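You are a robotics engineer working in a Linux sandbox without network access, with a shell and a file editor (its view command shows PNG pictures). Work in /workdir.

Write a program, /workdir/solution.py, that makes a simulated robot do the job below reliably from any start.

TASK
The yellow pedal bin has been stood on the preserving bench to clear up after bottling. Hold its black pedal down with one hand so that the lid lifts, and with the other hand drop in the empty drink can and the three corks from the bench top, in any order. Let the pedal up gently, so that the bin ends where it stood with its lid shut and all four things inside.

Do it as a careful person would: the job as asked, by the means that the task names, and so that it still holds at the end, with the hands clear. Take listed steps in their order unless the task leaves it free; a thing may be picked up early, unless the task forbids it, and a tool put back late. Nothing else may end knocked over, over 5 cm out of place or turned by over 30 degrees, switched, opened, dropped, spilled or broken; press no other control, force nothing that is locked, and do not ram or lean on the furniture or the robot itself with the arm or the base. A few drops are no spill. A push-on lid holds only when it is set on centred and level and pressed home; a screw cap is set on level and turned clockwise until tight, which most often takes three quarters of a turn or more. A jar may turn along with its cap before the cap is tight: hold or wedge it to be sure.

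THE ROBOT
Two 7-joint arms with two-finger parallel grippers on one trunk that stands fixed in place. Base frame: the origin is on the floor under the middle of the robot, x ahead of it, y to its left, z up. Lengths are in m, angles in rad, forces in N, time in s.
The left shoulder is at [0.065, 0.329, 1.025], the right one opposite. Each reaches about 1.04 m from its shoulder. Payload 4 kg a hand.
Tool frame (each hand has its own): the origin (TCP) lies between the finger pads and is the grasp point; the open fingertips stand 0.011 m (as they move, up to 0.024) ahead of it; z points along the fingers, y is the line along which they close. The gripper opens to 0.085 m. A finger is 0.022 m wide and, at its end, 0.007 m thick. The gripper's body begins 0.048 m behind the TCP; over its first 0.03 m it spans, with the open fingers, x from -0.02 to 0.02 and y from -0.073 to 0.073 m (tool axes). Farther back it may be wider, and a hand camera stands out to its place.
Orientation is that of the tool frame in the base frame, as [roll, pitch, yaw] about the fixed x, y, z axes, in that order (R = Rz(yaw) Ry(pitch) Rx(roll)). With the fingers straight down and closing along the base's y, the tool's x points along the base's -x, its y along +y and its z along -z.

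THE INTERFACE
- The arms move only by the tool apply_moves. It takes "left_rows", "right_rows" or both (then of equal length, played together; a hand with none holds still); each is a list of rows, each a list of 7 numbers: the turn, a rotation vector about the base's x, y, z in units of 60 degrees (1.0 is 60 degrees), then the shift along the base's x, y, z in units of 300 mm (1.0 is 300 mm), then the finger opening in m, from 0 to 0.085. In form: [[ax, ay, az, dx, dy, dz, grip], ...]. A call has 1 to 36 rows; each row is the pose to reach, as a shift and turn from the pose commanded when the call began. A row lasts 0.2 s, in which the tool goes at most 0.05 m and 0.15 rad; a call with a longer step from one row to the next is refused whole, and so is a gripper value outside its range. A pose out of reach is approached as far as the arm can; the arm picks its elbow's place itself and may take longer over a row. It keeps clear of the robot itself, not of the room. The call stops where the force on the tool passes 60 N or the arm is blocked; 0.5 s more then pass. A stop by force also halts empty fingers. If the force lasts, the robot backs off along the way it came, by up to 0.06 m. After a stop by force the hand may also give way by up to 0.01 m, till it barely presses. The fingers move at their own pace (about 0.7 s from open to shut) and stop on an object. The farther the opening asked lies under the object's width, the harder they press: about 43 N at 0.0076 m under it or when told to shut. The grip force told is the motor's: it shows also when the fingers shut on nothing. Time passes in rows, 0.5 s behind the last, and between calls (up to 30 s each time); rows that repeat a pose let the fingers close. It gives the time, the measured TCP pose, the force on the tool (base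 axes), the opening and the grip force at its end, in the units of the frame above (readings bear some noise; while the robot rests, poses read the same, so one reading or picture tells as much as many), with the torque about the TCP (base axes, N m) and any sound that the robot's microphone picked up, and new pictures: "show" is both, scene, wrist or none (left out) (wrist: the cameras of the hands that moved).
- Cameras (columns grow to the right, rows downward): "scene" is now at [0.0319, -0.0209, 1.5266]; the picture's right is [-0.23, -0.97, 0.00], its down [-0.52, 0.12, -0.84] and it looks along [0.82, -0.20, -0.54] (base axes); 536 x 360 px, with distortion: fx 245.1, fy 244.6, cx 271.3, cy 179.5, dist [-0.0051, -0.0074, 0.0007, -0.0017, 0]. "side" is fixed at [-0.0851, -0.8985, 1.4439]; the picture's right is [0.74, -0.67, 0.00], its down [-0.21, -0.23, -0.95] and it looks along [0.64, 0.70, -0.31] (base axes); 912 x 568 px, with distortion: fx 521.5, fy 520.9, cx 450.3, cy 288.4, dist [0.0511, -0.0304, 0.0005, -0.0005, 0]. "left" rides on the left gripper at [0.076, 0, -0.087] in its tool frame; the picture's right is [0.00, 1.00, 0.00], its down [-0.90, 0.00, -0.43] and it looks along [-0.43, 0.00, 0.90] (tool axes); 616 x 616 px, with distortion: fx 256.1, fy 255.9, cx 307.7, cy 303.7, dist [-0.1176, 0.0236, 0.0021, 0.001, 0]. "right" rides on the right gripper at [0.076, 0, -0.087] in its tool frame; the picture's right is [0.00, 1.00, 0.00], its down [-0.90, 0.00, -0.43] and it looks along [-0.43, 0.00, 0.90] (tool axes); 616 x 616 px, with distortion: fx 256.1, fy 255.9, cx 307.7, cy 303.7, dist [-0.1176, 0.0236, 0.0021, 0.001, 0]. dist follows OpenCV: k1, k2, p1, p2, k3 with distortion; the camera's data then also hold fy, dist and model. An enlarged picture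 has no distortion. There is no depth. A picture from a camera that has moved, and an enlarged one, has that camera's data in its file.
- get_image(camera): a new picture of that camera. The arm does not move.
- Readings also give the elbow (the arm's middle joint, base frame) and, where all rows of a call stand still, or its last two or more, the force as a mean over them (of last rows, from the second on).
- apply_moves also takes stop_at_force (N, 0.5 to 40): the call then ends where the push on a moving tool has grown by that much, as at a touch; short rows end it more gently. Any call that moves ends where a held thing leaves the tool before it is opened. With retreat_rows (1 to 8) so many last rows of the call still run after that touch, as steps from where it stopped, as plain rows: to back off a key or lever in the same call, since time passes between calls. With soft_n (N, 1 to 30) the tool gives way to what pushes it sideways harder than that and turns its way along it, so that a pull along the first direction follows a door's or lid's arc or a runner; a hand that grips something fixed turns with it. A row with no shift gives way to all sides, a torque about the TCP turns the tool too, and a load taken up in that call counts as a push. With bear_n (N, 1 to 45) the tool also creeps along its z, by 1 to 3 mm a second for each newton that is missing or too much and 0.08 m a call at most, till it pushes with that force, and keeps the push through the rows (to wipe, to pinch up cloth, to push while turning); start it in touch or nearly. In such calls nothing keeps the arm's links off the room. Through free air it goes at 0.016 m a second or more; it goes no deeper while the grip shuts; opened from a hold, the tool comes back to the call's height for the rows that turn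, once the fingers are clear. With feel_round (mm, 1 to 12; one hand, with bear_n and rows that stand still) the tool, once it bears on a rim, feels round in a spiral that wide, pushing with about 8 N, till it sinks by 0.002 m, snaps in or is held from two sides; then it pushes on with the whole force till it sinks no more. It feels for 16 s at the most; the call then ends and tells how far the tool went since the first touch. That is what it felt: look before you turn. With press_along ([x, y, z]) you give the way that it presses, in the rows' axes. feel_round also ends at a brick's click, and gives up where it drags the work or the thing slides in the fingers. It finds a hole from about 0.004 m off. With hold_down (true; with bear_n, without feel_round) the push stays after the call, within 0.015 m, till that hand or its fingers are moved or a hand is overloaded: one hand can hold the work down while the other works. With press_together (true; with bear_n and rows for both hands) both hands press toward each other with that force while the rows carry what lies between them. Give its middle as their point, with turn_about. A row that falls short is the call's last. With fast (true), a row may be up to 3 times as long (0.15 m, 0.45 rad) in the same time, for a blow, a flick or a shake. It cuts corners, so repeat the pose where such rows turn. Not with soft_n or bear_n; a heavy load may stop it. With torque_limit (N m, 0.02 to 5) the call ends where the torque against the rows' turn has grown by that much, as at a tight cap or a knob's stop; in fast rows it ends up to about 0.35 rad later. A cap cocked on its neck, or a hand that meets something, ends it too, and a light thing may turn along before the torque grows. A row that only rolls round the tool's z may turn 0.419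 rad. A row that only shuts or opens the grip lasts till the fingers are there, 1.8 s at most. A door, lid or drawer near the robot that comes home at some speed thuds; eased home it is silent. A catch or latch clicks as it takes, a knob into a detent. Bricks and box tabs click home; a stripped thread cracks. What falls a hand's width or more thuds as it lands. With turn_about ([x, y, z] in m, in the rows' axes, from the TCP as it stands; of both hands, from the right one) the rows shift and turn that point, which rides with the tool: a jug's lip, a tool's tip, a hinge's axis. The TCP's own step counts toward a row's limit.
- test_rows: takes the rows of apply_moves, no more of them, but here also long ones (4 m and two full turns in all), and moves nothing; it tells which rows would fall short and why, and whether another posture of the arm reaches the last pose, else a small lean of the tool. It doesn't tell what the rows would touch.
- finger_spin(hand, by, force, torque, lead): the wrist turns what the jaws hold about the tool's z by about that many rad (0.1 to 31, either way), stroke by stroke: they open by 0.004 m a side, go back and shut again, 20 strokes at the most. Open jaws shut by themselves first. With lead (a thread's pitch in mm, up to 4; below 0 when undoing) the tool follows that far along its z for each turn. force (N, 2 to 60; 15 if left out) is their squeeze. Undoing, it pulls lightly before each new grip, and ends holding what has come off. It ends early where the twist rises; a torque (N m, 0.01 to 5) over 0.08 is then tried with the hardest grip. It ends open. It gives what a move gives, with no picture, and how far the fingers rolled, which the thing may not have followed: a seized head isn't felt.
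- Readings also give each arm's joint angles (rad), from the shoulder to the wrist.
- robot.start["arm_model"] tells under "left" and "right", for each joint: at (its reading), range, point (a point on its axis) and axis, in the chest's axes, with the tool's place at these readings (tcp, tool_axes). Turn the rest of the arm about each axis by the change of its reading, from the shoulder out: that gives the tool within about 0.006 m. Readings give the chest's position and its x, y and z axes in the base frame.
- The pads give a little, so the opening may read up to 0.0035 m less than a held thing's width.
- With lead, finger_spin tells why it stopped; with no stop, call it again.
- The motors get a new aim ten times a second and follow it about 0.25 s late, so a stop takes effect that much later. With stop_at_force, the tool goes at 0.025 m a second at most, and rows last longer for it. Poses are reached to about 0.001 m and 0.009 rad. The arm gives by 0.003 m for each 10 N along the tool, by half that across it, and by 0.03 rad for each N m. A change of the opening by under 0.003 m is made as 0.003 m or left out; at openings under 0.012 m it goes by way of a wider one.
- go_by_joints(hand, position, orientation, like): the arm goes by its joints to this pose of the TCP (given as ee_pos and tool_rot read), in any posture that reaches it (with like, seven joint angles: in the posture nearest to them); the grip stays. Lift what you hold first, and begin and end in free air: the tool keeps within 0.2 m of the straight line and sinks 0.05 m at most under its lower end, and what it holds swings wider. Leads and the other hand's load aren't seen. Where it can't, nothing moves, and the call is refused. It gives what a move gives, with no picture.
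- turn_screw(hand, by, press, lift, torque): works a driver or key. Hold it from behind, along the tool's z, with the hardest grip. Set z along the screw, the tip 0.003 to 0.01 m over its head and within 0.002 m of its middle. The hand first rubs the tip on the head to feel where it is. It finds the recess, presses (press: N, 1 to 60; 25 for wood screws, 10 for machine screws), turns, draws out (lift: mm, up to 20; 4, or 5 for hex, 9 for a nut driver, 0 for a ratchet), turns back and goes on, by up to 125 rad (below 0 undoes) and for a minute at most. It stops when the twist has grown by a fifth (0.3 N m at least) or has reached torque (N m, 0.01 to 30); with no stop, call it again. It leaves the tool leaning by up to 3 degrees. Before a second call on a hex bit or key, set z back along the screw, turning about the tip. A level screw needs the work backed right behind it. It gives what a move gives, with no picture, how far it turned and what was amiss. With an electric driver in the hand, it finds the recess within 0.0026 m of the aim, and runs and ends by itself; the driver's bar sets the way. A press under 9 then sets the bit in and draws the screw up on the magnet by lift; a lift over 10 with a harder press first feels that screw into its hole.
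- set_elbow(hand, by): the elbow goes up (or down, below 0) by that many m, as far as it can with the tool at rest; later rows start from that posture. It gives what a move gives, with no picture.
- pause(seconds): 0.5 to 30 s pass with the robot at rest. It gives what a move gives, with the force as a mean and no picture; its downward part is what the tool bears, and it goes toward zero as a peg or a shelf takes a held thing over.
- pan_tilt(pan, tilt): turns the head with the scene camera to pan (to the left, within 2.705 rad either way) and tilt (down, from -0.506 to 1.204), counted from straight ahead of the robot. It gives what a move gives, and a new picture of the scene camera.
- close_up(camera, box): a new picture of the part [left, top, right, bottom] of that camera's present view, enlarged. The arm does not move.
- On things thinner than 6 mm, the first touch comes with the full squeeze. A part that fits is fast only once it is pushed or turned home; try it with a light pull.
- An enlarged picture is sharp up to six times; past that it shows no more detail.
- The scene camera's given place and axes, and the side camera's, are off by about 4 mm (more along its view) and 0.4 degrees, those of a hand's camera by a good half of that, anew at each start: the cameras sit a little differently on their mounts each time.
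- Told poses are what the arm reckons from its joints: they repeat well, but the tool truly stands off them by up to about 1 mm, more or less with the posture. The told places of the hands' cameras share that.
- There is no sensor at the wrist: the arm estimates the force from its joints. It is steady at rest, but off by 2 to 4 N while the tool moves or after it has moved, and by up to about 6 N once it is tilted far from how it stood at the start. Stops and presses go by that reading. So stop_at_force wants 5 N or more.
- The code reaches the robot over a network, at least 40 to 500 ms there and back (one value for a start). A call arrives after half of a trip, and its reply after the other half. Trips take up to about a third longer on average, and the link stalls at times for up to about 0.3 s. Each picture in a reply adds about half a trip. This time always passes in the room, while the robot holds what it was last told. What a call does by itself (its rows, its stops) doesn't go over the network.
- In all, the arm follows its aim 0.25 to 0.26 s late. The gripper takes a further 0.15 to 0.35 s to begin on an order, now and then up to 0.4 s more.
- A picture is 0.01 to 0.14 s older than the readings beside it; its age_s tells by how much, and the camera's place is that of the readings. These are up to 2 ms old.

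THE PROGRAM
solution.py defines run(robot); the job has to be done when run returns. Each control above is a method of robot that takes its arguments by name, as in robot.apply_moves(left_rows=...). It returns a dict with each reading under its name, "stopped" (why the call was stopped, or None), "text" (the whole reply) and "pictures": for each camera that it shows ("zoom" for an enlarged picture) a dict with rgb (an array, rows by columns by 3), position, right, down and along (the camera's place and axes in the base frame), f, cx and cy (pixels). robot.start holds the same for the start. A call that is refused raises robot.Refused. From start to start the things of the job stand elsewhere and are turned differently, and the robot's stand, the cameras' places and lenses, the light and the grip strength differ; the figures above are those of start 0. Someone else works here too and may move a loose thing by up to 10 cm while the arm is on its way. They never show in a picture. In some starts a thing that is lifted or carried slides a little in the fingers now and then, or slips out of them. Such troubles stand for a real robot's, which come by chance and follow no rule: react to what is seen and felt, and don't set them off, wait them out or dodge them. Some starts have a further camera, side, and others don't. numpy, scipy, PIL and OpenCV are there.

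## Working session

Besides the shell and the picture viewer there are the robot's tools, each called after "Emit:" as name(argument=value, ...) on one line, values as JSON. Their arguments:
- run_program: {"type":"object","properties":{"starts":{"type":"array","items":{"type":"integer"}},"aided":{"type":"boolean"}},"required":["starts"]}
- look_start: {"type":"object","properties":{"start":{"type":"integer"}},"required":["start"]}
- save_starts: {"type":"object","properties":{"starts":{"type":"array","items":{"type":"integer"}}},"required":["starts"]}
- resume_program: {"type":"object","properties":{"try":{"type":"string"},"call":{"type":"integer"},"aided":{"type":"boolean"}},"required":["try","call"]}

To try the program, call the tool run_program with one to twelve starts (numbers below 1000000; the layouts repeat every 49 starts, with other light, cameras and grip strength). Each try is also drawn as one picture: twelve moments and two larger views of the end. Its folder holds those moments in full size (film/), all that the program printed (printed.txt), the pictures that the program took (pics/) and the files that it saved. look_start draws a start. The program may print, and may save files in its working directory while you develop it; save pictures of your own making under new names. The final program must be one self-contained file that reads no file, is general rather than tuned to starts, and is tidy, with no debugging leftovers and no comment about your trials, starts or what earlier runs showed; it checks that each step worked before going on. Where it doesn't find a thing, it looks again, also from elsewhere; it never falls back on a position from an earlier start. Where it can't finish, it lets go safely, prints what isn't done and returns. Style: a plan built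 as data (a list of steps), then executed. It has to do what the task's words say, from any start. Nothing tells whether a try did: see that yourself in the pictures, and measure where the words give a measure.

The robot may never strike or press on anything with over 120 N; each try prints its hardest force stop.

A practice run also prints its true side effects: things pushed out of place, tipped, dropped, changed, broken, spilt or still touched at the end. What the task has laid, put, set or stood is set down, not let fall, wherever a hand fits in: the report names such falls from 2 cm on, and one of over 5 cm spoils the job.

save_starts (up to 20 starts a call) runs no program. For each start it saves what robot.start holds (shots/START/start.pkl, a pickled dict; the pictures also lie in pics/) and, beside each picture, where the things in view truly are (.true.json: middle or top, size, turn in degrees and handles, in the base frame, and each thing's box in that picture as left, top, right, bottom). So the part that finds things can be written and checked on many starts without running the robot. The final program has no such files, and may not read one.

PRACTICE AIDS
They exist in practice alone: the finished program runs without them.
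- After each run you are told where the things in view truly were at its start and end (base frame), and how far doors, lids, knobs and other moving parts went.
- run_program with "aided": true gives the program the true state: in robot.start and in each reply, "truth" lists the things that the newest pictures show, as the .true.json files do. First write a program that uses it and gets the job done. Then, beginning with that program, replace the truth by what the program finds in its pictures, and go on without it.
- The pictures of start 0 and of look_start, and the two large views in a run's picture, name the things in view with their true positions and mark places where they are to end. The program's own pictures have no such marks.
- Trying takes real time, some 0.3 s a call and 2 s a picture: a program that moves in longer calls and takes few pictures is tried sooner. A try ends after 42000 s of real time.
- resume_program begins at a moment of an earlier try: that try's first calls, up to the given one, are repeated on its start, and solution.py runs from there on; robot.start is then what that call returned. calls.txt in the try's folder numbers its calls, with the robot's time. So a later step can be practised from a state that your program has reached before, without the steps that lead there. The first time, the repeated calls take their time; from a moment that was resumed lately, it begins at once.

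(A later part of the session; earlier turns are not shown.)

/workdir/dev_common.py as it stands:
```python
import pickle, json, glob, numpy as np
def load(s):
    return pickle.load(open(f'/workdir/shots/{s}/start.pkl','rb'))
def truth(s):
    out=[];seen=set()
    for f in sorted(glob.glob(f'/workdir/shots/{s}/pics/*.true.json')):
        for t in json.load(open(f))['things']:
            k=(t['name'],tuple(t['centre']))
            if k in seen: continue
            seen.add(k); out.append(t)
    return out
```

Emit:
run_program(starts=[1,22,6,4,19,33,36,43])

```text
start 1: the program ran to its end; ended at 1021 s after 535 calls; force stops 0; side effects: vinegar crock was pushed out of place; picture: runs/019_start1/film.png
truly, at the start (base frame, m): empty lemonade can middle [0.573, 0.117, 0.917], turned 63.0 degrees; yellow recycling bin middle [0.536, 0.41, 1.032], turned 151.0 degrees; cork middle [0.252, 0.437, 0.881], turned 78.0 degrees; cork middle [0.187, 0.464, 0.881], turned -49.0 degrees; cork middle [0.524, 0.674, 0.881], turned -138.0 degrees; yellow recycling bin lid middle [0.536, 0.411, 1.223], turned to -0.0 degrees (shut 0.0, open 94.0); yellow recycling bin pedal middle [0.608, 0.542, 0.899], turned to -0.0 degrees (shut 0.0, open 6.0)
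truly, at the end (base frame, m): empty lemonade can middle [0.539, 0.388, 0.941], turned -19.0 degrees; yellow recycling bin middle [0.539, 0.407, 1.032], turned 151.0 degrees; cork middle [0.612, 0.479, 0.905], turned -39.0 degrees; cork middle [0.45, 0.41, 0.896], turned 82.0 degrees; cork middle [0.498, 0.48, 0.896], turned -109.0 degrees; vinegar cruet middle [0.165, 0.612, 0.902], turned -45.0 degrees; lettuce middle [-0.035, 0.813, 0.906], turned -45.0 degrees; vinegar crock tap middle [0.192, 0.925, 1.043], turned to 0.0 degrees (shut 0.0, open 90.0)
truly, parts that move: yellow recycling bin lid turns from 0 (shut) to 94 (open) degrees: -0 at the start, -0 to 68.2 on the way, -0 at the end; yellow recycling bin pedal turns from 0 (shut) to 6 (open) degrees: -0 at the start, -0 to 6.5 on the way, -0 at the end; vinegar crock tap turns from 0 (shut) to 90 (open) degrees: 0 at the start, 0 to 0 on the way, 0 at the end; salad spinner lid turns from 0 (shut) to 100 (open) degrees: -0 at the start, -0 to -0 on the way, -0 at the end; spinner basket turns from 0 (shut) to 360 (open) degrees: 0 at the start, 0 to 0 on the way, 0 at the end; salad spinner crank turns from 0 (shut) to 360 (open) degrees: -0 at the start, -0 to -0 on the way, -0 at the end; can crusher lever turns from 0 (shut) to 85 (open) degrees: 85 at the start, 85 to 85 on the way, 85 at the end; jar of mirabelles clip turns from 0 (shut) to 110 (open) degrees: -0 at the start, -0 to -0 on the way, -0 at the end
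turn_bin: the left arm did not get to where it was sent
turn_bin: the left arm did not get to where it was sent
turn_bin: the left arm did not get to where it was sent
Done.
real 2812 cpu 72 calls 535

start 22: the program ran to its end; ended at 500 s after 205 calls; force stops 0; side effects: none; picture: runs/019_start22/film.png
truly, at the start (base frame, m): empty lemonade can middle [0.578, 0.218, 0.917], turned -69.0 degrees; yellow recycling bin middle [0.795, 0.509, 1.032], turned -45.0 degrees; cork middle [0.525, 0.36, 0.881], turned -92.0 degrees; cork middle [0.338, 0.436, 0.881], turned -87.0 degrees; cork middle [0.663, 0.6, 0.881], turned 76.0 degrees; vinegar cruet middle [0.283, 0.566, 0.902], turned -45.0 degrees; yellow recycling bin pedal middle [0.689, 0.402, 0.899], turned to -0.0 degrees (shut 0.0, open 6.0)
truly, at the end (base frame, m): empty lemonade can middle [0.75, 0.518, 0.917], turned -83.0 degrees; yellow recycling bin middle [0.795, 0.509, 1.032], turned -45.0 degrees; cork middle [0.796, 0.439, 0.896], turned 99.0 degrees; cork middle [0.82, 0.553, 0.896], turned -9.0 degrees; cork middle [0.828, 0.421, 0.896], turned -63.0 degrees; vinegar cruet middle [0.283, 0.566, 0.902], turned -45.0 degrees; lettuce middle [0.0, 0.849, 0.906], turned -45.0 degrees; vinegar crock tap middle [0.308, 0.845, 1.043], turned to 0.0 degrees (shut 0.0, open 90.0)
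truly, parts that move: yellow recycling bin pedal turns from 0 (shut) to 6 (open) degrees: -0 at the start, -0 to 6.5 on the way, -0 at the end; vinegar crock tap turns from 0 (shut) to 90 (open) degrees: 0 at the start, 0 to 0 on the way, 0 at the end; yellow recycling bin lid turns from 0 (shut) to 94 (open) degrees: -0 at the start, -0 to 68.2 on the way, -0 at the end; can crusher lever turns from 0 (shut) to 85 (open) degrees: 85 at the start, 85 to 85 on the way, 85 at the end; jar of mirabelles clip turns from 0 (shut) to 110 (open) degrees: -0 at the start, -0 to -0 on the way, -0 at the end; jar of stewed apple clip turns from 0 (shut) to 110 (open) degrees: -0 at the start, -0 to -0 on the way, -0 at the end; jar of cherries clip turns from 0 (shut) to 110 (open) degrees: -0 at the start, -0 to -0 on the way, -0 at the end; jar of ratatouille clip turns from 0 (shut) to 110 (open) degrees: -0 at the start, -0 to -0 on the way, -0 at the end
Done.
real 1335 cpu 11 calls 205

start 6: the program ran to its end; ended at 575 s after 284 calls; force stops 0; side effects: none; picture: runs/019_start6/film.png
truly, at the start (base frame, m): empty lemonade can middle [0.609, -0.204, 0.917], turned -145.0 degrees; yellow recycling bin middle [0.728, 0.175, 1.032], turned 86.0 degrees; cork middle [0.563, 0.329, 0.881], turned 180.0 degrees; cork middle [0.541, 0.532, 0.881], turned -134.0 degrees; cork middle [0.554, 0.212, 0.881], turned 141.0 degrees; vinegar cruet middle [0.566, 0.41, 0.902], turned -90.0 degrees; yellow recycling bin lid middle [0.729, 0.175, 1.223], turned to -0.0 degrees (shut 0.0, open 94.0); lettuce middle [0.6, 0.65, 0.906], turned -90.0 degrees
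truly, at the end (base frame, m): empty lemonade can middle [0.728, 0.13, 0.917], turned 34.0 degrees; yellow recycling bin middle [0.734, 0.176, 1.032], turned 89.0 degrees; cork middle [0.825, 0.128, 0.905], turned -66.0 degrees; cork middle [0.779, 0.161, 0.896], turned 14.0 degrees; cork middle [0.809, 0.193, 0.896], turned -7.0 degrees
truly, parts that move: yellow recycling bin lid turns from 0 (shut) to 94 (open) degrees: -0 at the start, -0 to 68.2 on the way, -0 at the end; vinegar crock tap turns from 0 (shut) to 90 (open) degrees: 0 at the start, 0 to 0 on the way, 0 at the end; can crusher lever turns from 0 (shut) to 85 (open) degrees: 85 at the start, 85 to 85 on the way, 85 at the end; yellow recycling bin pedal turns from 0 (shut) to 6 (open) degrees: -0 at the start, -0 to 6.5 on the way, -0 at the end; empty preserving jar lid turns from 0 (shut) to 115 (open) degrees: -0 at the start, -0 to -0 on the way, -0 at the end; empty preserving jar lid turns from 0 (shut) to 115 (open) degrees: -0 at the start, -0 to -0 on the way, -0 at the end; empty preserving jar lid turns from 0 (shut) to 115 (open) degrees: -0 at the start, -0 to -0 on the way, -0 at the end; jar of mirabelles clip turns from 0 (shut) to 110 (open) degrees: -0 at the start, -0 to -0 on the way, -0 at the end
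Done.
real 1667 cpu 21 calls 284

start 4: the program ran to its end; ended at 462 s after 215 calls; force stops 1, the hardest at 75 N; side effects: vinegar crock was pushed out of place; picture: runs/019_start4/film.png
truly, at the start (base frame, m): empty lemonade can middle [0.551, -0.09, 0.917], turned 137.0 degrees; yellow recycling bin middle [0.86, 0.155, 1.032], turned 80.0 degrees; cork middle [0.614, 0.35, 0.881], turned -9.0 degrees; cork middle [0.589, 0.507, 0.881], turned 153.0 degrees; cork middle [0.528, 0.008, 0.881], turned -66.0 degrees; vinegar cruet middle [0.55, 0.38, 0.902], turned -90.0 degrees; vinegar crock tap middle [0.765, 0.43, 1.043], turned to 0.0 degrees (shut 0.0, open 90.0); lettuce middle [0.55, 0.65, 0.906], turned -90.0 degrees
truly, at the end (base frame, m): empty lemonade can middle [0.862, 0.083, 0.917], turned 90.0 degrees; yellow recycling bin middle [0.865, 0.153, 1.032], turned 22.0 degrees; cork middle [0.944, 0.163, 0.896], turned 18.0 degrees; cork middle [0.877, 0.248, 0.896], turned 101.0 degrees; cork middle [0.925, 0.23, 0.896], turned -131.0 degrees
truly, parts that move: vinegar crock tap turns from 0 (shut) to 90 (open) degrees: 0 at the start, 0 to 0 on the way, 0 at the end; yellow recycling bin lid turns from 0 (shut) to 94 (open) degrees: -0 at the start, -0 to 68.2 on the way, -0 at the end; empty preserving jar lid turns from 0 (shut) to 115 (open) degrees: -0 at the start, -0 to -0 on the way, -0 at the end; empty preserving jar lid turns from 0 (shut) to 115 (open) degrees: -0 at the start, -0 to -0 on the way, -0 at the end; yellow recycling bin pedal turns from 0 (shut) to 6 (open) degrees: -0 at the start, -0 to 6.5 on the way, -0 at the end; empty preserving jar lid turns from 0 (shut) to 115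 (open) degrees: -0 at the start, -0 to -0 on the way, -0 at the end; can crusher lever turns from 0 (shut) to 85 (open) degrees: 85 at the start, 85 to 85 on the way, 85 at the end; jar of mirabelles clip turns from 0 (shut) to 110 (open) degrees: -0 at the start, -0 to -0 on the way, -0 at the end
solution.py:1388: UserWarning: Gimbal lock detected. Setting third angle to zero since it is not possible to uniquely determine all angles.
  if not self.checked(side, body.hop(side, start)):
turn_back: the left arm did not get to where it was sent
Not done: the bin does not stand as it stood
real 1336 cpu 12 calls 215

start 19: the program ran to its end; ended at 776 s after 377 calls; force stops 0; side effects: none; picture: runs/019_start19/film.png
truly, at the start (base frame, m): empty lemonade can middle [0.555, -0.235, 0.917], turned 51.0 degrees; yellow recycling bin middle [0.705, -0.013, 1.032], turned 2.0 degrees; cork middle [0.603, 0.299, 0.881], turned 124.0 degrees; cork middle [0.602, 0.156, 0.881], turned -74.0 degrees; cork middle [0.853, 0.265, 0.881], turned -9.0 degrees; vinegar cruet middle [0.55, 0.416, 0.902], turned -90.0 degrees; lettuce middle [0.55, 0.6, 0.906], turned -90.0 degrees; vinegar crock tap middle [0.765, 0.38, 1.043], turned to 0.0 degrees (shut 0.0, open 90.0); yellow recycling bin pedal middle [0.709, -0.163, 0.899], turned to -0.0 degrees (shut 0.0, open 6.0)
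truly, at the end (base frame, m): empty lemonade can middle [0.653, -0.011, 0.917], turned 118.0 degrees; yellow recycling bin middle [0.706, -0.012, 1.032], turned 2.0 degrees; cork middle [0.766, -0.075, 0.896], turned -121.0 degrees; cork middle [0.79, -0.042, 0.896], turned 76.0 degrees; cork middle [0.728, -0.046, 0.896], turned 135.0 degrees; lettuce middle [0.55, 0.6, 0.906], turned -90.0 degrees; vinegar cruet middle [0.55, 0.416, 0.902], turned -90.0 degrees
truly, parts that move: vinegar crock tap turns from 0 (shut) to 90 (open) degrees: 0 at the start, 0 to 0 on the way, 0 at the end; yellow recycling bin pedal turns from 0 (shut) to 6 (open) degrees: -0 at the start, -0 to 6.5 on the way, -0 at the end; yellow recycling bin lid turns from 0 (shut) to 94 (open) degrees: -0 at the start, -0 to 68.2 on the way, -0 at the end; can crusher lever turns from 0 (shut) to 85 (open) degrees: 85 at the start, 85 to 85 on the way, 85 at the end; jar of mirabelles clip turns from 0 (shut) to 110 (open) degrees: -0 at the start, -0 to -0 on the way, -0 at the end; jar of stewed apple clip turns from 0 (shut) to 110 (open) degrees: -0 at the start, -0 to -0 on the way, -0 at the end; jar of ratatouille clip turns from 0 (shut) to 110 (open) degrees: -0 at the start, -0 to -0 on the way, -0 at the end; empty preserving jar lid turns from 0 (shut) to 115 (open) degrees: -0 at the start, -0 to -0 on the way, -0 at the end
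solution.py:1388: UserWarning: Gimbal lock detected. Setting third angle to zero since it is not possible to uniquely determine all angles.
  if not self.checked(side, body.hop(side, start)):
drop_in: there is no clear way for the arm
a cork has slipped out of the fingers
drop_in: there is no clear way for the arm
Done.
real 2340 cpu 26 calls 377

start 33: the program ran to its end; ended at 1072 s after 497 calls; force stops 0; side effects: none; picture: runs/019_start33/film.png
truly, at the start (base frame, m): empty lemonade can middle [0.622, -0.365, 0.917], turned -44.0 degrees; yellow recycling bin middle [0.922, -0.196, 1.032], turned 120.0 degrees; cork middle [0.662, -0.224, 0.881], turned -116.0 degrees; cork middle [0.549, -0.019, 0.881], turned 150.0 degrees; cork middle [0.697, 0.025, 0.881], turned 37.0 degrees; lettuce middle [0.6, 0.55, 0.906], turned -90.0 degrees; vinegar cruet middle [0.6, 0.122, 0.902], turned -90.0 degrees
truly, at the end (base frame, m): empty lemonade can middle [0.899, -0.173, 0.917], turned -159.0 degrees; yellow recycling bin middle [0.922, -0.192, 1.032], turned 120.0 degrees; cork middle [0.852, -0.25, 0.896], turned -26.0 degrees; cork middle [0.856, -0.114, 0.896], turned 130.0 degrees; cork middle [0.96, -0.111, 0.896], turned 148.0 degrees; lettuce middle [0.6, 0.55, 0.906], turned -90.0 degrees
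truly, parts that move: vinegar crock tap turns from 0 (shut) to 90 (open) degrees: 0 at the start, 0 to 0 on the way, 0 at the end; empty preserving jar lid turns from 0 (shut) to 115 (open) degrees: -0 at the start, -0 to -0 on the way, -0 at the end; yellow recycling bin pedal turns from 0 (shut) to 6 (open) degrees: -0 at the start, -0 to 6.5 on the way, -0 at the end; yellow recycling bin lid turns from 0 (shut) to 94 (open) degrees: -0 at the start, -0 to 68.2 on the way, -0 at the end; can crusher lever turns from 0 (shut) to 85 (open) degrees: 85 at the start, 85 to 85 on the way, 85 at the end; jar of mirabelles clip turns from 0 (shut) to 110 (open) degrees: -0 at the start, -0 to -0 on the way, -0 at the end; jar of cherries clip turns from 0 (shut) to 110 (open) degrees: -0 at the start, -0 to -0 on the way, -0 at the end; jar of ratatouille clip turns from 0 (shut) to 110 (open) degrees: -0 at the start, -0 to -0 on the way, -0 at the end
a cork has slipped out of the fingers
Done.
real 3132 cpu 32 calls 497

start 36: the program ran to its end; ended at 2677 s after 1528 calls; force stops 5, the hardest at 69 N; side effects: can bin was pushed out of place; picture: runs/019_start36/film.png
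truly, at the start (base frame, m): empty lemonade can middle [0.546, -0.125, 0.917], turned 65.0 degrees; yellow recycling bin middle [0.945, -0.188, 1.032], turned 1.0 degrees; cork middle [0.608, 0.021, 0.881], turned 77.0 degrees; cork middle [0.574, 0.462, 0.881], turned 43.0 degrees; cork middle [0.771, 0.209, 0.881], turned 48.0 degrees; vinegar cruet middle [0.6, 0.388, 0.902], turned -90.0 degrees; lettuce middle [0.6, 0.55, 0.906], turned -90.0 degrees; vinegar crock tap middle [0.815, 0.33, 1.043], turned to 0.0 degrees (shut 0.0, open 90.0)
truly, at the end (base frame, m): empty lemonade can middle [0.942, -0.243, 0.917], turned -143.0 degrees; yellow recycling bin middle [0.925, -0.195, 1.032], turned 91.0 degrees; cork middle [0.877, -0.126, 0.905], turned 1.0 degrees; cork middle [0.971, -0.12, 0.896], turned 120.0 degrees; cork middle [0.905, -0.116, 0.896], turned -126.0 degrees; lettuce middle [0.606, 0.555, 0.906], turned -90.0 degrees; vinegar cruet middle [0.6, 0.388, 0.902], turned -90.0 degrees
truly, parts that move: vinegar crock tap turns from 0 (shut) to 90 (open) degrees: 0 at the start, 0 to 0 on the way, 0 at the end; empty preserving jar lid turns from 0 (shut) to 115 (open) degrees: -0 at the start, -0 to -0 on the way, -0 at the end; yellow recycling bin lid turns from 0 (shut) to 94 (open) degrees: -0 at the start, -0 to 64 on the way, -0 at the end; yellow recycling bin pedal turns from 0 (shut) to 6 (open) degrees: -0 at the start, -0 to 6.1 on the way, 0 at the end; can crusher lever turns from 0 (shut) to 85 (open) degrees: 85 at the start, 85 to 85 on the way, 85 at the end; empty preserving jar lid turns from 0 (shut) to 115 (open) degrees: -0 at the start, -0 to -0 on the way, -0 at the end; empty preserving jar lid turns from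 0 (shut) to 115 (open) degrees: -0 at the start, -0 to -0 on the way, -0 at the end; empty preserving jar lid turns from 0 (shut) to 115 (open) degrees: -0 at the start, -0 to -0 on the way, -0 at the end
turn_bin: the bin could not be turned
turn_bin: the bin could not be turned
a cork is left for later: the right hand cannot get at a cork
a cork is left for later: the right hand cannot get at a cork
a cork is left for later: there is no clear way for the arm
turn_back: the bin could not be turned
Not done: the bin does not stand as it stood
real 8194 cpu 134 calls 1528

start 43: the program ran to its end; ended at 3453 s after 1962 calls; force stops 0; side effects: none; picture: runs/019_start43/film.png
truly, at the start (base frame, m): empty lemonade can middle [0.544, -0.387, 0.917], turned 24.0 degrees; yellow recycling bin middle [0.937, -0.138, 1.032], turned 21.0 degrees; cork middle [0.54, -0.028, 0.881], turned 171.0 degrees; cork middle [0.588, 0.116, 0.881], turned 24.0 degrees; cork middle [0.805, 0.096, 0.881], turned -21.0 degrees; vinegar cruet middle [0.6, 0.197, 0.902], turned -90.0 degrees; lettuce middle [0.6, 0.6, 0.906], turned -90.0 degrees
truly, at the end (base frame, m): empty lemonade can middle [0.544, -0.387, 0.917], turned 24.0 degrees; yellow recycling bin middle [0.947, -0.138, 1.032], turned 25.0 degrees; cork middle [0.54, -0.028, 0.881], turned 171.0 degrees; cork middle [0.588, 0.116, 0.881], turned 24.0 degrees; cork middle [0.805, 0.096, 0.881], turned -21.0 degrees; lettuce middle [0.6, 0.6, 0.906], turned -90.0 degrees
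truly, parts that move: vinegar crock tap turns from 0 (shut) to 90 (open) degrees: 0 at the start, 0 to 0 on the way, 0 at the end; yellow recycling bin lid turns from 0 (shut) to 94 (open) degrees: -0 at the start, -0 to -0 on the way, -0 at the end; yellow recycling bin pedal turns from 0 (shut) to 6 (open) degrees: -0 at the start, -0 to -0 on the way, -0 at the end; can crusher lever turns from 0 (shut) to 85 (open) degrees: 85 at the start, 85 to 85 on the way, 85 at the end; empty preserving jar lid turns from 0 (shut) to 115 (open) degrees: -0 at the start, -0 to -0 on the way, -0 at the end
turn_bin: the bin could not be turned
turn_bin: the bin could not be turned
turn_bin: the bin could not be turned
turn_bin: the bin could not be turned
turn_bin: the bin could not be turned
turn_bin: the bin could not be turned
Not done: 1 can(s) not known to be in the bin; Not done: 3 cork(s) not known to be in the bin
real 9376 cpu 175 calls 1962
```

```bash
cd /workdir && ls runs | tail -12 && for s in 1 4; do echo "=== $s"; cut -c1-260 runs/019_start$s/trace.txt | grep -v '^ease\|^press ' | head -150; done
```

```text
017_start4
017_start45
017_start6
018_start19
019_start1
019_start19
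019_start22
019_start33
019_start36
019_start4
019_start43
019_start6
=== 1
step get_ready [] 0.0
step survey [] 21.7
crock None 0.0
cruet [0.509 0.561] 0.05765377429891956
crock [0.36  0.906] 0.2736029345453297
cruet [-0.127  0.852] 0.6552811666337522
crock None 0.0
head error [ 0.001 -0.005]
Approach(turn=np.float64(135.0), pedal_hand='right', cost=np.float64(10.288303167660139), moves=[], things=[Thing(kind='cork', xy=array([0.192, 0.463]), lying=None, rough=False), Thing(kind='cork', xy=array([0.252, 0.437]), lying=None, rough=False), Thing(kind
step turn_bin [np.float64(135.0)] 63.4
   [ 49 go_by_joints 90.7 stopped (left hand): the arm was blocked; the commanded pose is now the measured one [] ]
step put_back [] 90.7
step park [] 90.7
step ease_pedal_up [] 105.6
step park [] 105.6
step check_lid_shut [] 105.6
step survey [] 106.9
crock None 0.0
cruet [0.508 0.553] 0.10888796087311108
crock [0.359 0.902] 0.2773731254619517
crock None 0.0
head error [ 0. -0.]
head error [-0.008 -0.006]
Approach(turn=np.float64(150.0), pedal_hand='right', cost=np.float64(10.425300322041714), moves=[], things=[Thing(kind='cork', xy=array([0.191, 0.461]), lying=None, rough=False), Thing(kind='cork', xy=array([0.254, 0.433]), lying=None, rough=False), Thing(kind
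step turn_bin [np.float64(150.0)] 165.6
   [ 109 go_by_joints 191.1 stopped (left hand): the arm was blocked (forearm on something outside); the commanded pose is now the measured one [] ]
step put_back [] 191.1
step park [] 191.1
step ease_pedal_up [] 206.1
step park [] 206.1
step check_lid_shut [] 206.1
step survey [] 207.3
crock None 0.0
cruet [0.504 0.549] 0.08547465837273804
crock [0.353 0.9  ] 0.2630295111449438
crock None 0.0
head error [0.008 0.005]
head error [ 0.001 -0.005]
head error [-0.01   0.002]
Approach(turn=np.float64(150.0), pedal_hand='right', cost=np.float64(10.438239798614008), moves=[], things=[Thing(kind='cork', xy=array([0.189, 0.465]), lying=None, rough=False), Thing(kind='cork', xy=array([0.252, 0.436]), lying=None, rough=False), Thing(kind
step turn_bin [np.float64(150.0)] 307.3
squeeze [array([ 5.4, 31.5,  0.1]), array([ -6.6, -30.3,   6.4])]
arc [array([-6.8, 16.1,  0.9]), array([ 10.1, -16.3,   4.1])]
stroke 45.0 {'left': array([ 87.693,   0.96 , -42.307,  14.   ,   0.   ]), 'right': array([-97.307,   0.96 ,  87.693,  38.   ,   0.   ])} turned 44.13471878975853 off [0.013 0.009]
squeeze [array([ 6.4, 30.6,  1.3]), array([ -6. , -32. ,   7.1])]
arc [array([-6.2, 16. ,  0.3]), array([  9.6, -16.1,   3. ])]
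stroke 45.0 {'left': array([ 87.19,   0.96, -42.81,  14.  ,   0.  ]), 'right': array([-97.81,   0.96,  87.19,  38.  ,   0.  ])} turned 87.2778862383716 off [0.012 0.005]
   [ 223 go_by_joints 383.7 stopped (left hand): the arm was blocked (hand on something outside); the commanded pose is now the measured one [] ]
step put_back [] 383.7
step park [] 383.7
step ease_pedal_up [] 407.3
step park [] 407.3
step check_lid_shut [] 407.3
step survey [] 408.4
crock None 0.0
cruet [0.511 0.553] 0.06252863827951459
crock [0.305 0.941] 0.24683066703223888
crock None 0.0
head error [0.007 0.002]
head error [-0.008 -0.005]
Approach(turn=np.float64(45.0), pedal_hand='right', cost=np.float64(5.691598708605756), moves=[], things=[Thing(kind='cork', xy=array([0.19 , 0.461]), lying=None, rough=False), Thing(kind='cork', xy=array([0.253, 0.433]), lying=None, rough=False), Thing(kind='
step turn_bin [np.float64(133.0627341323721)] 465.6
squeeze [array([ 5.9, 30.3,  0. ]), array([ -8.3, -32.9,   6.8])]
arc [array([-7.6, 17.6,  0.2]), array([ 10.3, -17.1,   4.1])]
stroke 45.0 {'left': array([ 87.365,   0.96 , -42.635,  14.   ,   0.   ]), 'right': array([-97.635,   0.96 ,  87.365,  38.   ,   0.   ])} turned 131.20328380875384 off [0.013 0.006]
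squeeze [array([-7.2, 27.6,  2. ]), array([  4.6, -24.2,   5. ])]
arc [array([-1.6, 25.1,  1.8]), array([ 13.3, -18.7,   4.2])]
stroke 2.0660559151314017 {'left': array([106.978,   0.96 , -43.022,  14.   ,   0.   ]), 'right': array([-73.022,   0.96 ,  94.478,  38.   ,   0.   ])} turned 133.02117149951954 off [ 0.002 -0.006]
step press_pedal ['right'] 552.7
   [ 333 apply_moves 582.0 None ['heard: click'] ]
step drop_in ['left', Thing(kind='cork', xy=array([0.19 , 0.461]), lying=None, rough=False)] 586.7
   [ 353 apply_moves 622.5 None ['heard: thud'] ]
step drop_in ['left', Thing(kind='cork', xy=array([0.249, 0.438]), lying=None, rough=False)] 624.2
   [ 387 apply_moves 693.5 None ['heard: thud'] ]
step drop_in ['left', Thing(kind='can', xy=array([0.573, 0.112]), lying=None, rough=False)] 695.3
   [ 405 apply_moves 727.2 None ['heard: thud'] ]
step drop_in ['left', Thing(kind='cork', xy=array([0.515, 0.671]), lying=None, rough=True)] 729.0
head error [0.01 0.  ]
   [ 426 apply_moves 769.5 None ['heard: thud, thud'] ]
step put_back [] 772.0
step park [] 772.0
step ease_pedal_up [] 780.5
   [ 444 apply_moves 813.7 None ['heard: thud'] ]
step park [] 847.5
step check_lid_shut [] 864.1
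step survey [] 865.1
crock None 0.0
cruet [0.509 0.535] 0.06129759603020034
crock [0.312 0.939] 0.24734431374755747
crock None 0.0
Approach(turn=0.0, pedal_hand='', cost=10.0, moves=[], things=[])
step turn_back [] 894.0
squeeze [array([-17.2,  18.1,   2.8]), array([ 13.2, -12.1,   1.4])]
arc [array([-2.2, 24.1,  1. ]), array([  9.3, -24.6,   3.8])]
stroke -45.0 {'left': array([136.785,   0.96 , -43.215,  14.   ,   0.   ]), 'right': array([-48.215,   0.96 ,  94.285,  14.   ,   0.   ])} turned 91.12218663637557 off [ 0.002 -0.005]
squeeze [array([-16.9,  19. ,   2. ]), array([ 13.7, -12. ,   2.7])]
arc [array([-3.3, 25.2, -0.8]), array([  7.1, -23.3,   3.8])]
stroke -45.0 {'left': array([131.817,   0.96 , -43.183,  14.   ,   0.   ]), 'right': array([-48.183,   0.96 ,  94.317,  14.   ,   0.   ])} turned 49.34427897967178 off [ 0.007 -0.002]
squeeze [array([-17.2,  18.3,   1.8]), array([ 13.8, -15. ,   2.5])]
arc [array([-4. , 25.3,  0.7]), array([  7.6, -22.8,   5.6])]
stroke -45.0 {'left': array([131.814,   0.96 , -43.186,  14.   ,   0.   ]), 'right': array([-48.186,   0.96 ,  94.314,  14.   ,   0.   ])} turned 9.417108025127028 off [ 0.014 -0.003]
squeeze [array([-11.9,  22.9,   1.9]), array([  8.2, -20.2,   4.3])]
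arc [array([-7.1, 18.3,  0.8]), array([ 14.7, -19.7,   2.2])]
stroke -10.463453361252254 {'left': array([116.32,   0.96, -43.68,  14.  ,   0.  ]), 'right': array([-63.68,   0.96, 101.32,  14.  ,   0.  ])} turned 3.0355814360544358 off [0.007 0.   ]
step park [] 1020.7
=== 4
step get_ready [] 0.0
step survey [] 16.9
crock [0.889 0.438] 0.425834864600314
cruet [0.55  0.385] 0.6230831508048547
crock [0.884 0.431] 0.4166479532352537
crock [0.889 0.438] 0.425834864600314
Approach(turn=np.float64(-60.0), pedal_hand='right', cost=np.float64(6.379623527214513), moves=[], things=[Thing(kind='cork', xy=array([0.525, 0.009]), lying=None, rough=True), Thing(kind='can', xy=array([ 0.549, -0.092]), lying=None, rough=True), Thing(kind='
step turn_bin [np.float64(-60.0)] 38.5
squeeze [array([-14.1,  17.1,  -0.3]), array([  6.2, -17.2,  -0.8])]
arc [array([-11.6,  14.1,   3.8]), array([ -2.7, -19.4,  -0.2])]
stroke -45.0 {'left': array([115.354,   0.96 , -47.146,  14.   ,   0.   ]), 'right': array([-74.646,   0.96 ,  60.354,  14.   ,   0.   ])} turned -34.538837101532096 off [ 0.017 -0.002]
squeeze [array([-9. , 14.2,  0.4]), array([  2.5, -19.2,  -1.4])]
arc [array([-2.5, 17. ,  0.4]), array([  4.4, -19. ,   0.2])]
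stroke -28.29018099829767 {'left': array([104.8 ,   0.96, -47.7 ,  14.  ,   0.  ]), 'right': array([-80.2 ,   0.96,  59.8 ,  14.  ,   0.  ])} turned -57.33988882530073 off [0.005 0.004]
step press_pedal ['right'] 138.1
   [ 82 apply_moves 164.4 None ['heard: click'] ]
step drop_in ['left', Thing(kind='cork', xy=array([0.525, 0.009]), lying=None, rough=True)] 169.1
head error [ 0.008 -0.   ]
   [ 102 apply_moves 201.3 None ['heard: thud'] ]
step drop_in ['left', Thing(kind='can', xy=array([ 0.553, -0.086]), lying=None, rough=False)] 203.1
   [ 119 apply_moves 234.6 None ['heard: thud'] ]
step drop_in ['left', Thing(kind='cork', xy=array([0.619, 0.355]), lying=None, rough=True)] 237.2
head error [-0.001 -0.004]
   [ 139 apply_moves 277.7 None ['heard: thud'] ]
step drop_in ['left', Thing(kind='cork', xy=array([0.591, 0.507]), lying=None, rough=True)] 279.5
head error [0.    0.002]
   [ 157 apply_moves 315.2 None ['heard: thud'] ]
step put_back [] 317.1
step park [] 317.1
step ease_pedal_up [] 329.2
step park [] 397.9
step check_lid_shut [] 407.3
step survey [] 408.4
crock [0.983 0.475] 0.3765390285852633
cruet [0.556 0.384] 0.6267250909796959
crock [0.98  0.468] 0.3708714211215345
crock [0.983 0.475] 0.3765390285852633
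Approach(turn=0.0, pedal_hand='', cost=10.0, moves=[], things=[])
step turn_back [] 430.4
   [ 210 go_by_joints 446.8 stopped (left hand): the force on the tool passed its limit at 75 N (the readings are from after the stop); the commanded pose is now the measured one [] ]
step park [] 446.8
```

View /workdir/runs/019_start4/film.png

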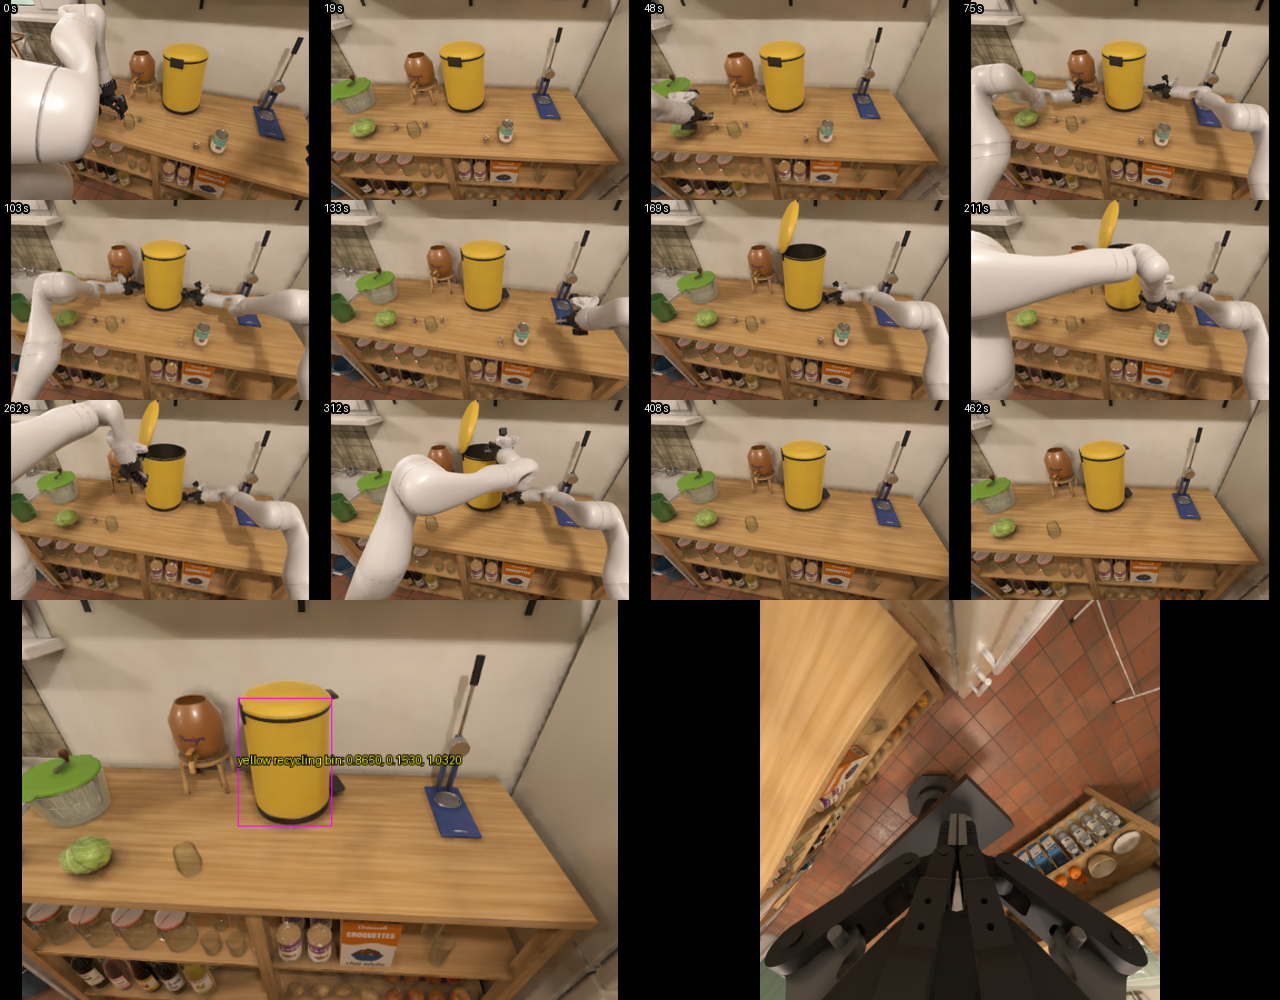

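```bash
cd /workdir && cat dev/logs.py dev/data.py dev/rooms.py dev/t_plan.py; ls dev; ls runs/019_start1/pics | head -40
```

```text
from data import *
def calls(d):
    start,log=pickle.load(open(f'/workdir/runs/{d}/log.pkl','rb')); return start,log
class B(S.Body):
    def __init__(s,start):
        s.state=dict(start); s.arms={h:S.Arm(start,h) for h in S.SIDES}
def views(d):
    """yields (call number, kind, view) for the surveys and hand pictures of a run"""
    start,log=calls(d); b=B(start)
    for i,(n,k,o) in enumerate(log):
        if isinstance(o,str): continue
        b.state.update(o)
        if n=='pan_tilt':
            z=[]
            for n2,k2,o2 in log[i+1:]:
                if n2!='close_up': break
                z.append(o2['pictures']['zoom'])
            p=o['pictures']['scene']; balls=b.all_balls()
            yield i+1,('survey' if len(z)==6 else 'bin' if z else 'plain'),(lambda p=p,z=z,balls=balls:S.View(S.mosaic(p,z) if z else p,balls))
        if n=='get_image':
            p=o['pictures'][k['camera']]; balls=b.all_balls()
            bes=np.linalg.norm(balls[:,:3]-p['position'],axis=1)<balls[:,3]+.03
            yield i+1,k['camera'],(lambda p=p,balls=balls[~bes]:S.View(p,balls,on_hand=True))
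def room_from(v):
    b=S.find_bin([v]); be=S.find_bench(v,b); r=S.Room(b,be); r.crock=S.find_crock([v],r); r.crusher=S.find_crusher(v,r); return r
def draw(v,room,things):
    o=v.rgb.copy(); be=room.bench
    for so in room.crock+room.crusher+room.clutter+room.cruet+room.bin.solids(): cv2.polylines(o,[np.int32(v.hull(so.corners()))],True,(0,255,255),1)
    for t in things: cv2.polylines(o,[np.int32(v.hull(t.solid().corners()))],True,(255,0,0),2)
    return o
import pickle,sys,glob,re,importlib.util,time
sys.path.insert(0,'/workdir')
import numpy as np, cv2
np.set_printoptions(precision=3,suppress=True,linewidth=200)
import types
S=types.ModuleType('S'); sys.modules['S']=S
exec(compile(''.join(open(f).read() for f in sorted(glob.glob('/workdir/src/p*.py'))),'all.py','exec'),S.__dict__)
S.trace=print
from dev_common import load,truth
def balls(start,rd,skip=None):
    out=[]
    for h in S.SIDES:
        b=S.Arm(start,h).balls_at(rd[h+'_joint angles'],rd[h+'_finger_gap'])
        out.append(b[:0] if h==skip else b)
    return np.concatenate(out)
def sets():
    for f in sorted(glob.glob('/workdir/runs/009_start22/saved.pkl')+glob.glob('/workdir/runs/010_*/saved.pkl'),key=lambda f:int(re.findall(r'start(\d+)',f)[0])):
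        s=int(re.findall(r'start(\d+)',f)[0]); D=pickle.load(open(f,'rb'))
        yield s,D,{'arm_model':D['model'],'chest position':[0,0,1.025]}
def view(D,st,k):
    h=k[1:] if k[1:] in S.SIDES else None
    return S.View(D[k][0],balls(st,D[k][2],h),on_hand=bool(h))
def tbin(T):
    b=[t for t in T if t['name']=='yellow recycling bin'][0]; return S.Bin(np.array(b['centre'][:2]),S.wrap(b['yaw']-90))
def head(D,st):
    return S.View(S.mosaic(D['over'][0],[D[k][0] for k in D if k[0]=='t' and k[1].isdigit()]),balls(st,D['over'][2]))
from data import *
def room_of(s):
    d=load(s); T=truth(s); b=tbin(T); g=lambda n:[np.array(t['centre']) for t in T if t['name']==n]
    hd=45. if s%49 in(1,22) else 0.
    be=S.Bench(hd,0,0,0)
    if g('lettuce'): off=np.array(be.local(g('lettuce')[0]))-[.55,.6]
    elif g('vinegar crock tap'): off=np.array(be.local(g('vinegar crock tap')[0]))-[.765,.38]
    else: off={1:np.array([0,0.]),22:np.array([.05,0]),3:np.array([0,.21])}.get(s%49)
    if off is None: print('no offset',s); off=np.zeros(2)
    be=S.Bench(hd,.452+off[0],1.05+off[0],-.66+off[1]); P=lambda x,y:be.point(x+off[0],y+off[1])[:2]
    fx=S.crock_solids(P(.886,.381),hd)+S.crusher_solids(P(.712,-.42),hd)
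    cl=[S.post(P(.56,.615),.054,.946),S.post(P(.76,.78),.08,.99),S.post(P(.545,.87),.046,1.03)]
    room=S.Room(b,be,fx[:8],fx[8:],cl,[S.post(c,.033,.947) for c in g('vinegar cruet')],[S.Thing('can',c[:2]) for c in g('empty lemonade can')]+[S.Thing('cork',c[:2]) for c in g('cork')])
    arms={h:S.Arm(d,h) for h in S.SIDES}; az=S.heading_of(b.xy)
    parks={h:np.r_[S.at_height(arms[h].shoulder,1.14)+.26*S.level(az+55*S.OUTWARD[h]),az+55*S.OUTWARD[h],90,0] for h in S.SIDES}
    return room,arms,parks
from rooms import *
for s in eval(sys.argv[1]):
    room,arms,parks=room_of(s); t0=time.time(); pl=S.Planner(room,arms,parks,[])
    st=S.choose_stroke({h:pl.space(h,room.surroundings()+room.bin.swept()) for h in S.SIDES},room.bin,90.)
    try: a=pl.best(0.)
    except S.Trouble as e: print(s,'FAIL',e,st); continue
    print(s,room.bin.xy.round(2),round(room.bin.yaw),'turn',a.turn,a.pedal_hand,round(a.cost,1),[(h[0],t.kind,t.xy.round(2).tolist(),p.round(2).tolist()) for h,t,p in a.moves],'| stroke',st and (int(st[1]),[st[0][h].round(2).tolist()[:4] for h in S.SIDES]) if a.turn else '',round(time.time()-t0),flush=True)
cam.py
collect.py
data.py
exp1.py
explib.py
kin.py
logs.py
meas.py
mkviews.py
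replay.py
rooms.py
show.py
t_19.py
t_a.py
t_col.py
t_crock.py
t_cru.py
t_cru2.py
t_cru3.py
t_dbg.py
t_dls.py
t_elbow.py
t_hand.py
t_head.py
t_ik.py
t_plan.py
t_st.py
t_start.py
t_sv.py
t_v.py
views.pkl
wrap.py
000_left.json
000_left.png
000_right.json
000_right.png
000_scene.json
000_scene.png
000_side.json
000_side.png
006_scene.json
006_scene.png
007_scene.json
007_scene.png
008_zoom.json
008_zoom.png
009_zoom.json
009_zoom.png
010_zoom.json
010_zoom.png
011_zoom.json
011_zoom.png
012_zoom.json
012_zoom.png
013_zoom.json
013_zoom.png
018_left.json
018_left.png
026_right.json
026_right.png
031_scene.json
031_scene.png
032_zoom.json
032_zoom.png
033_zoom.json
033_zoom.png
034_zoom.json
034_zoom.png
035_zoom.json
035_zoom.png
036_zoom.json
036_zoom.png
```

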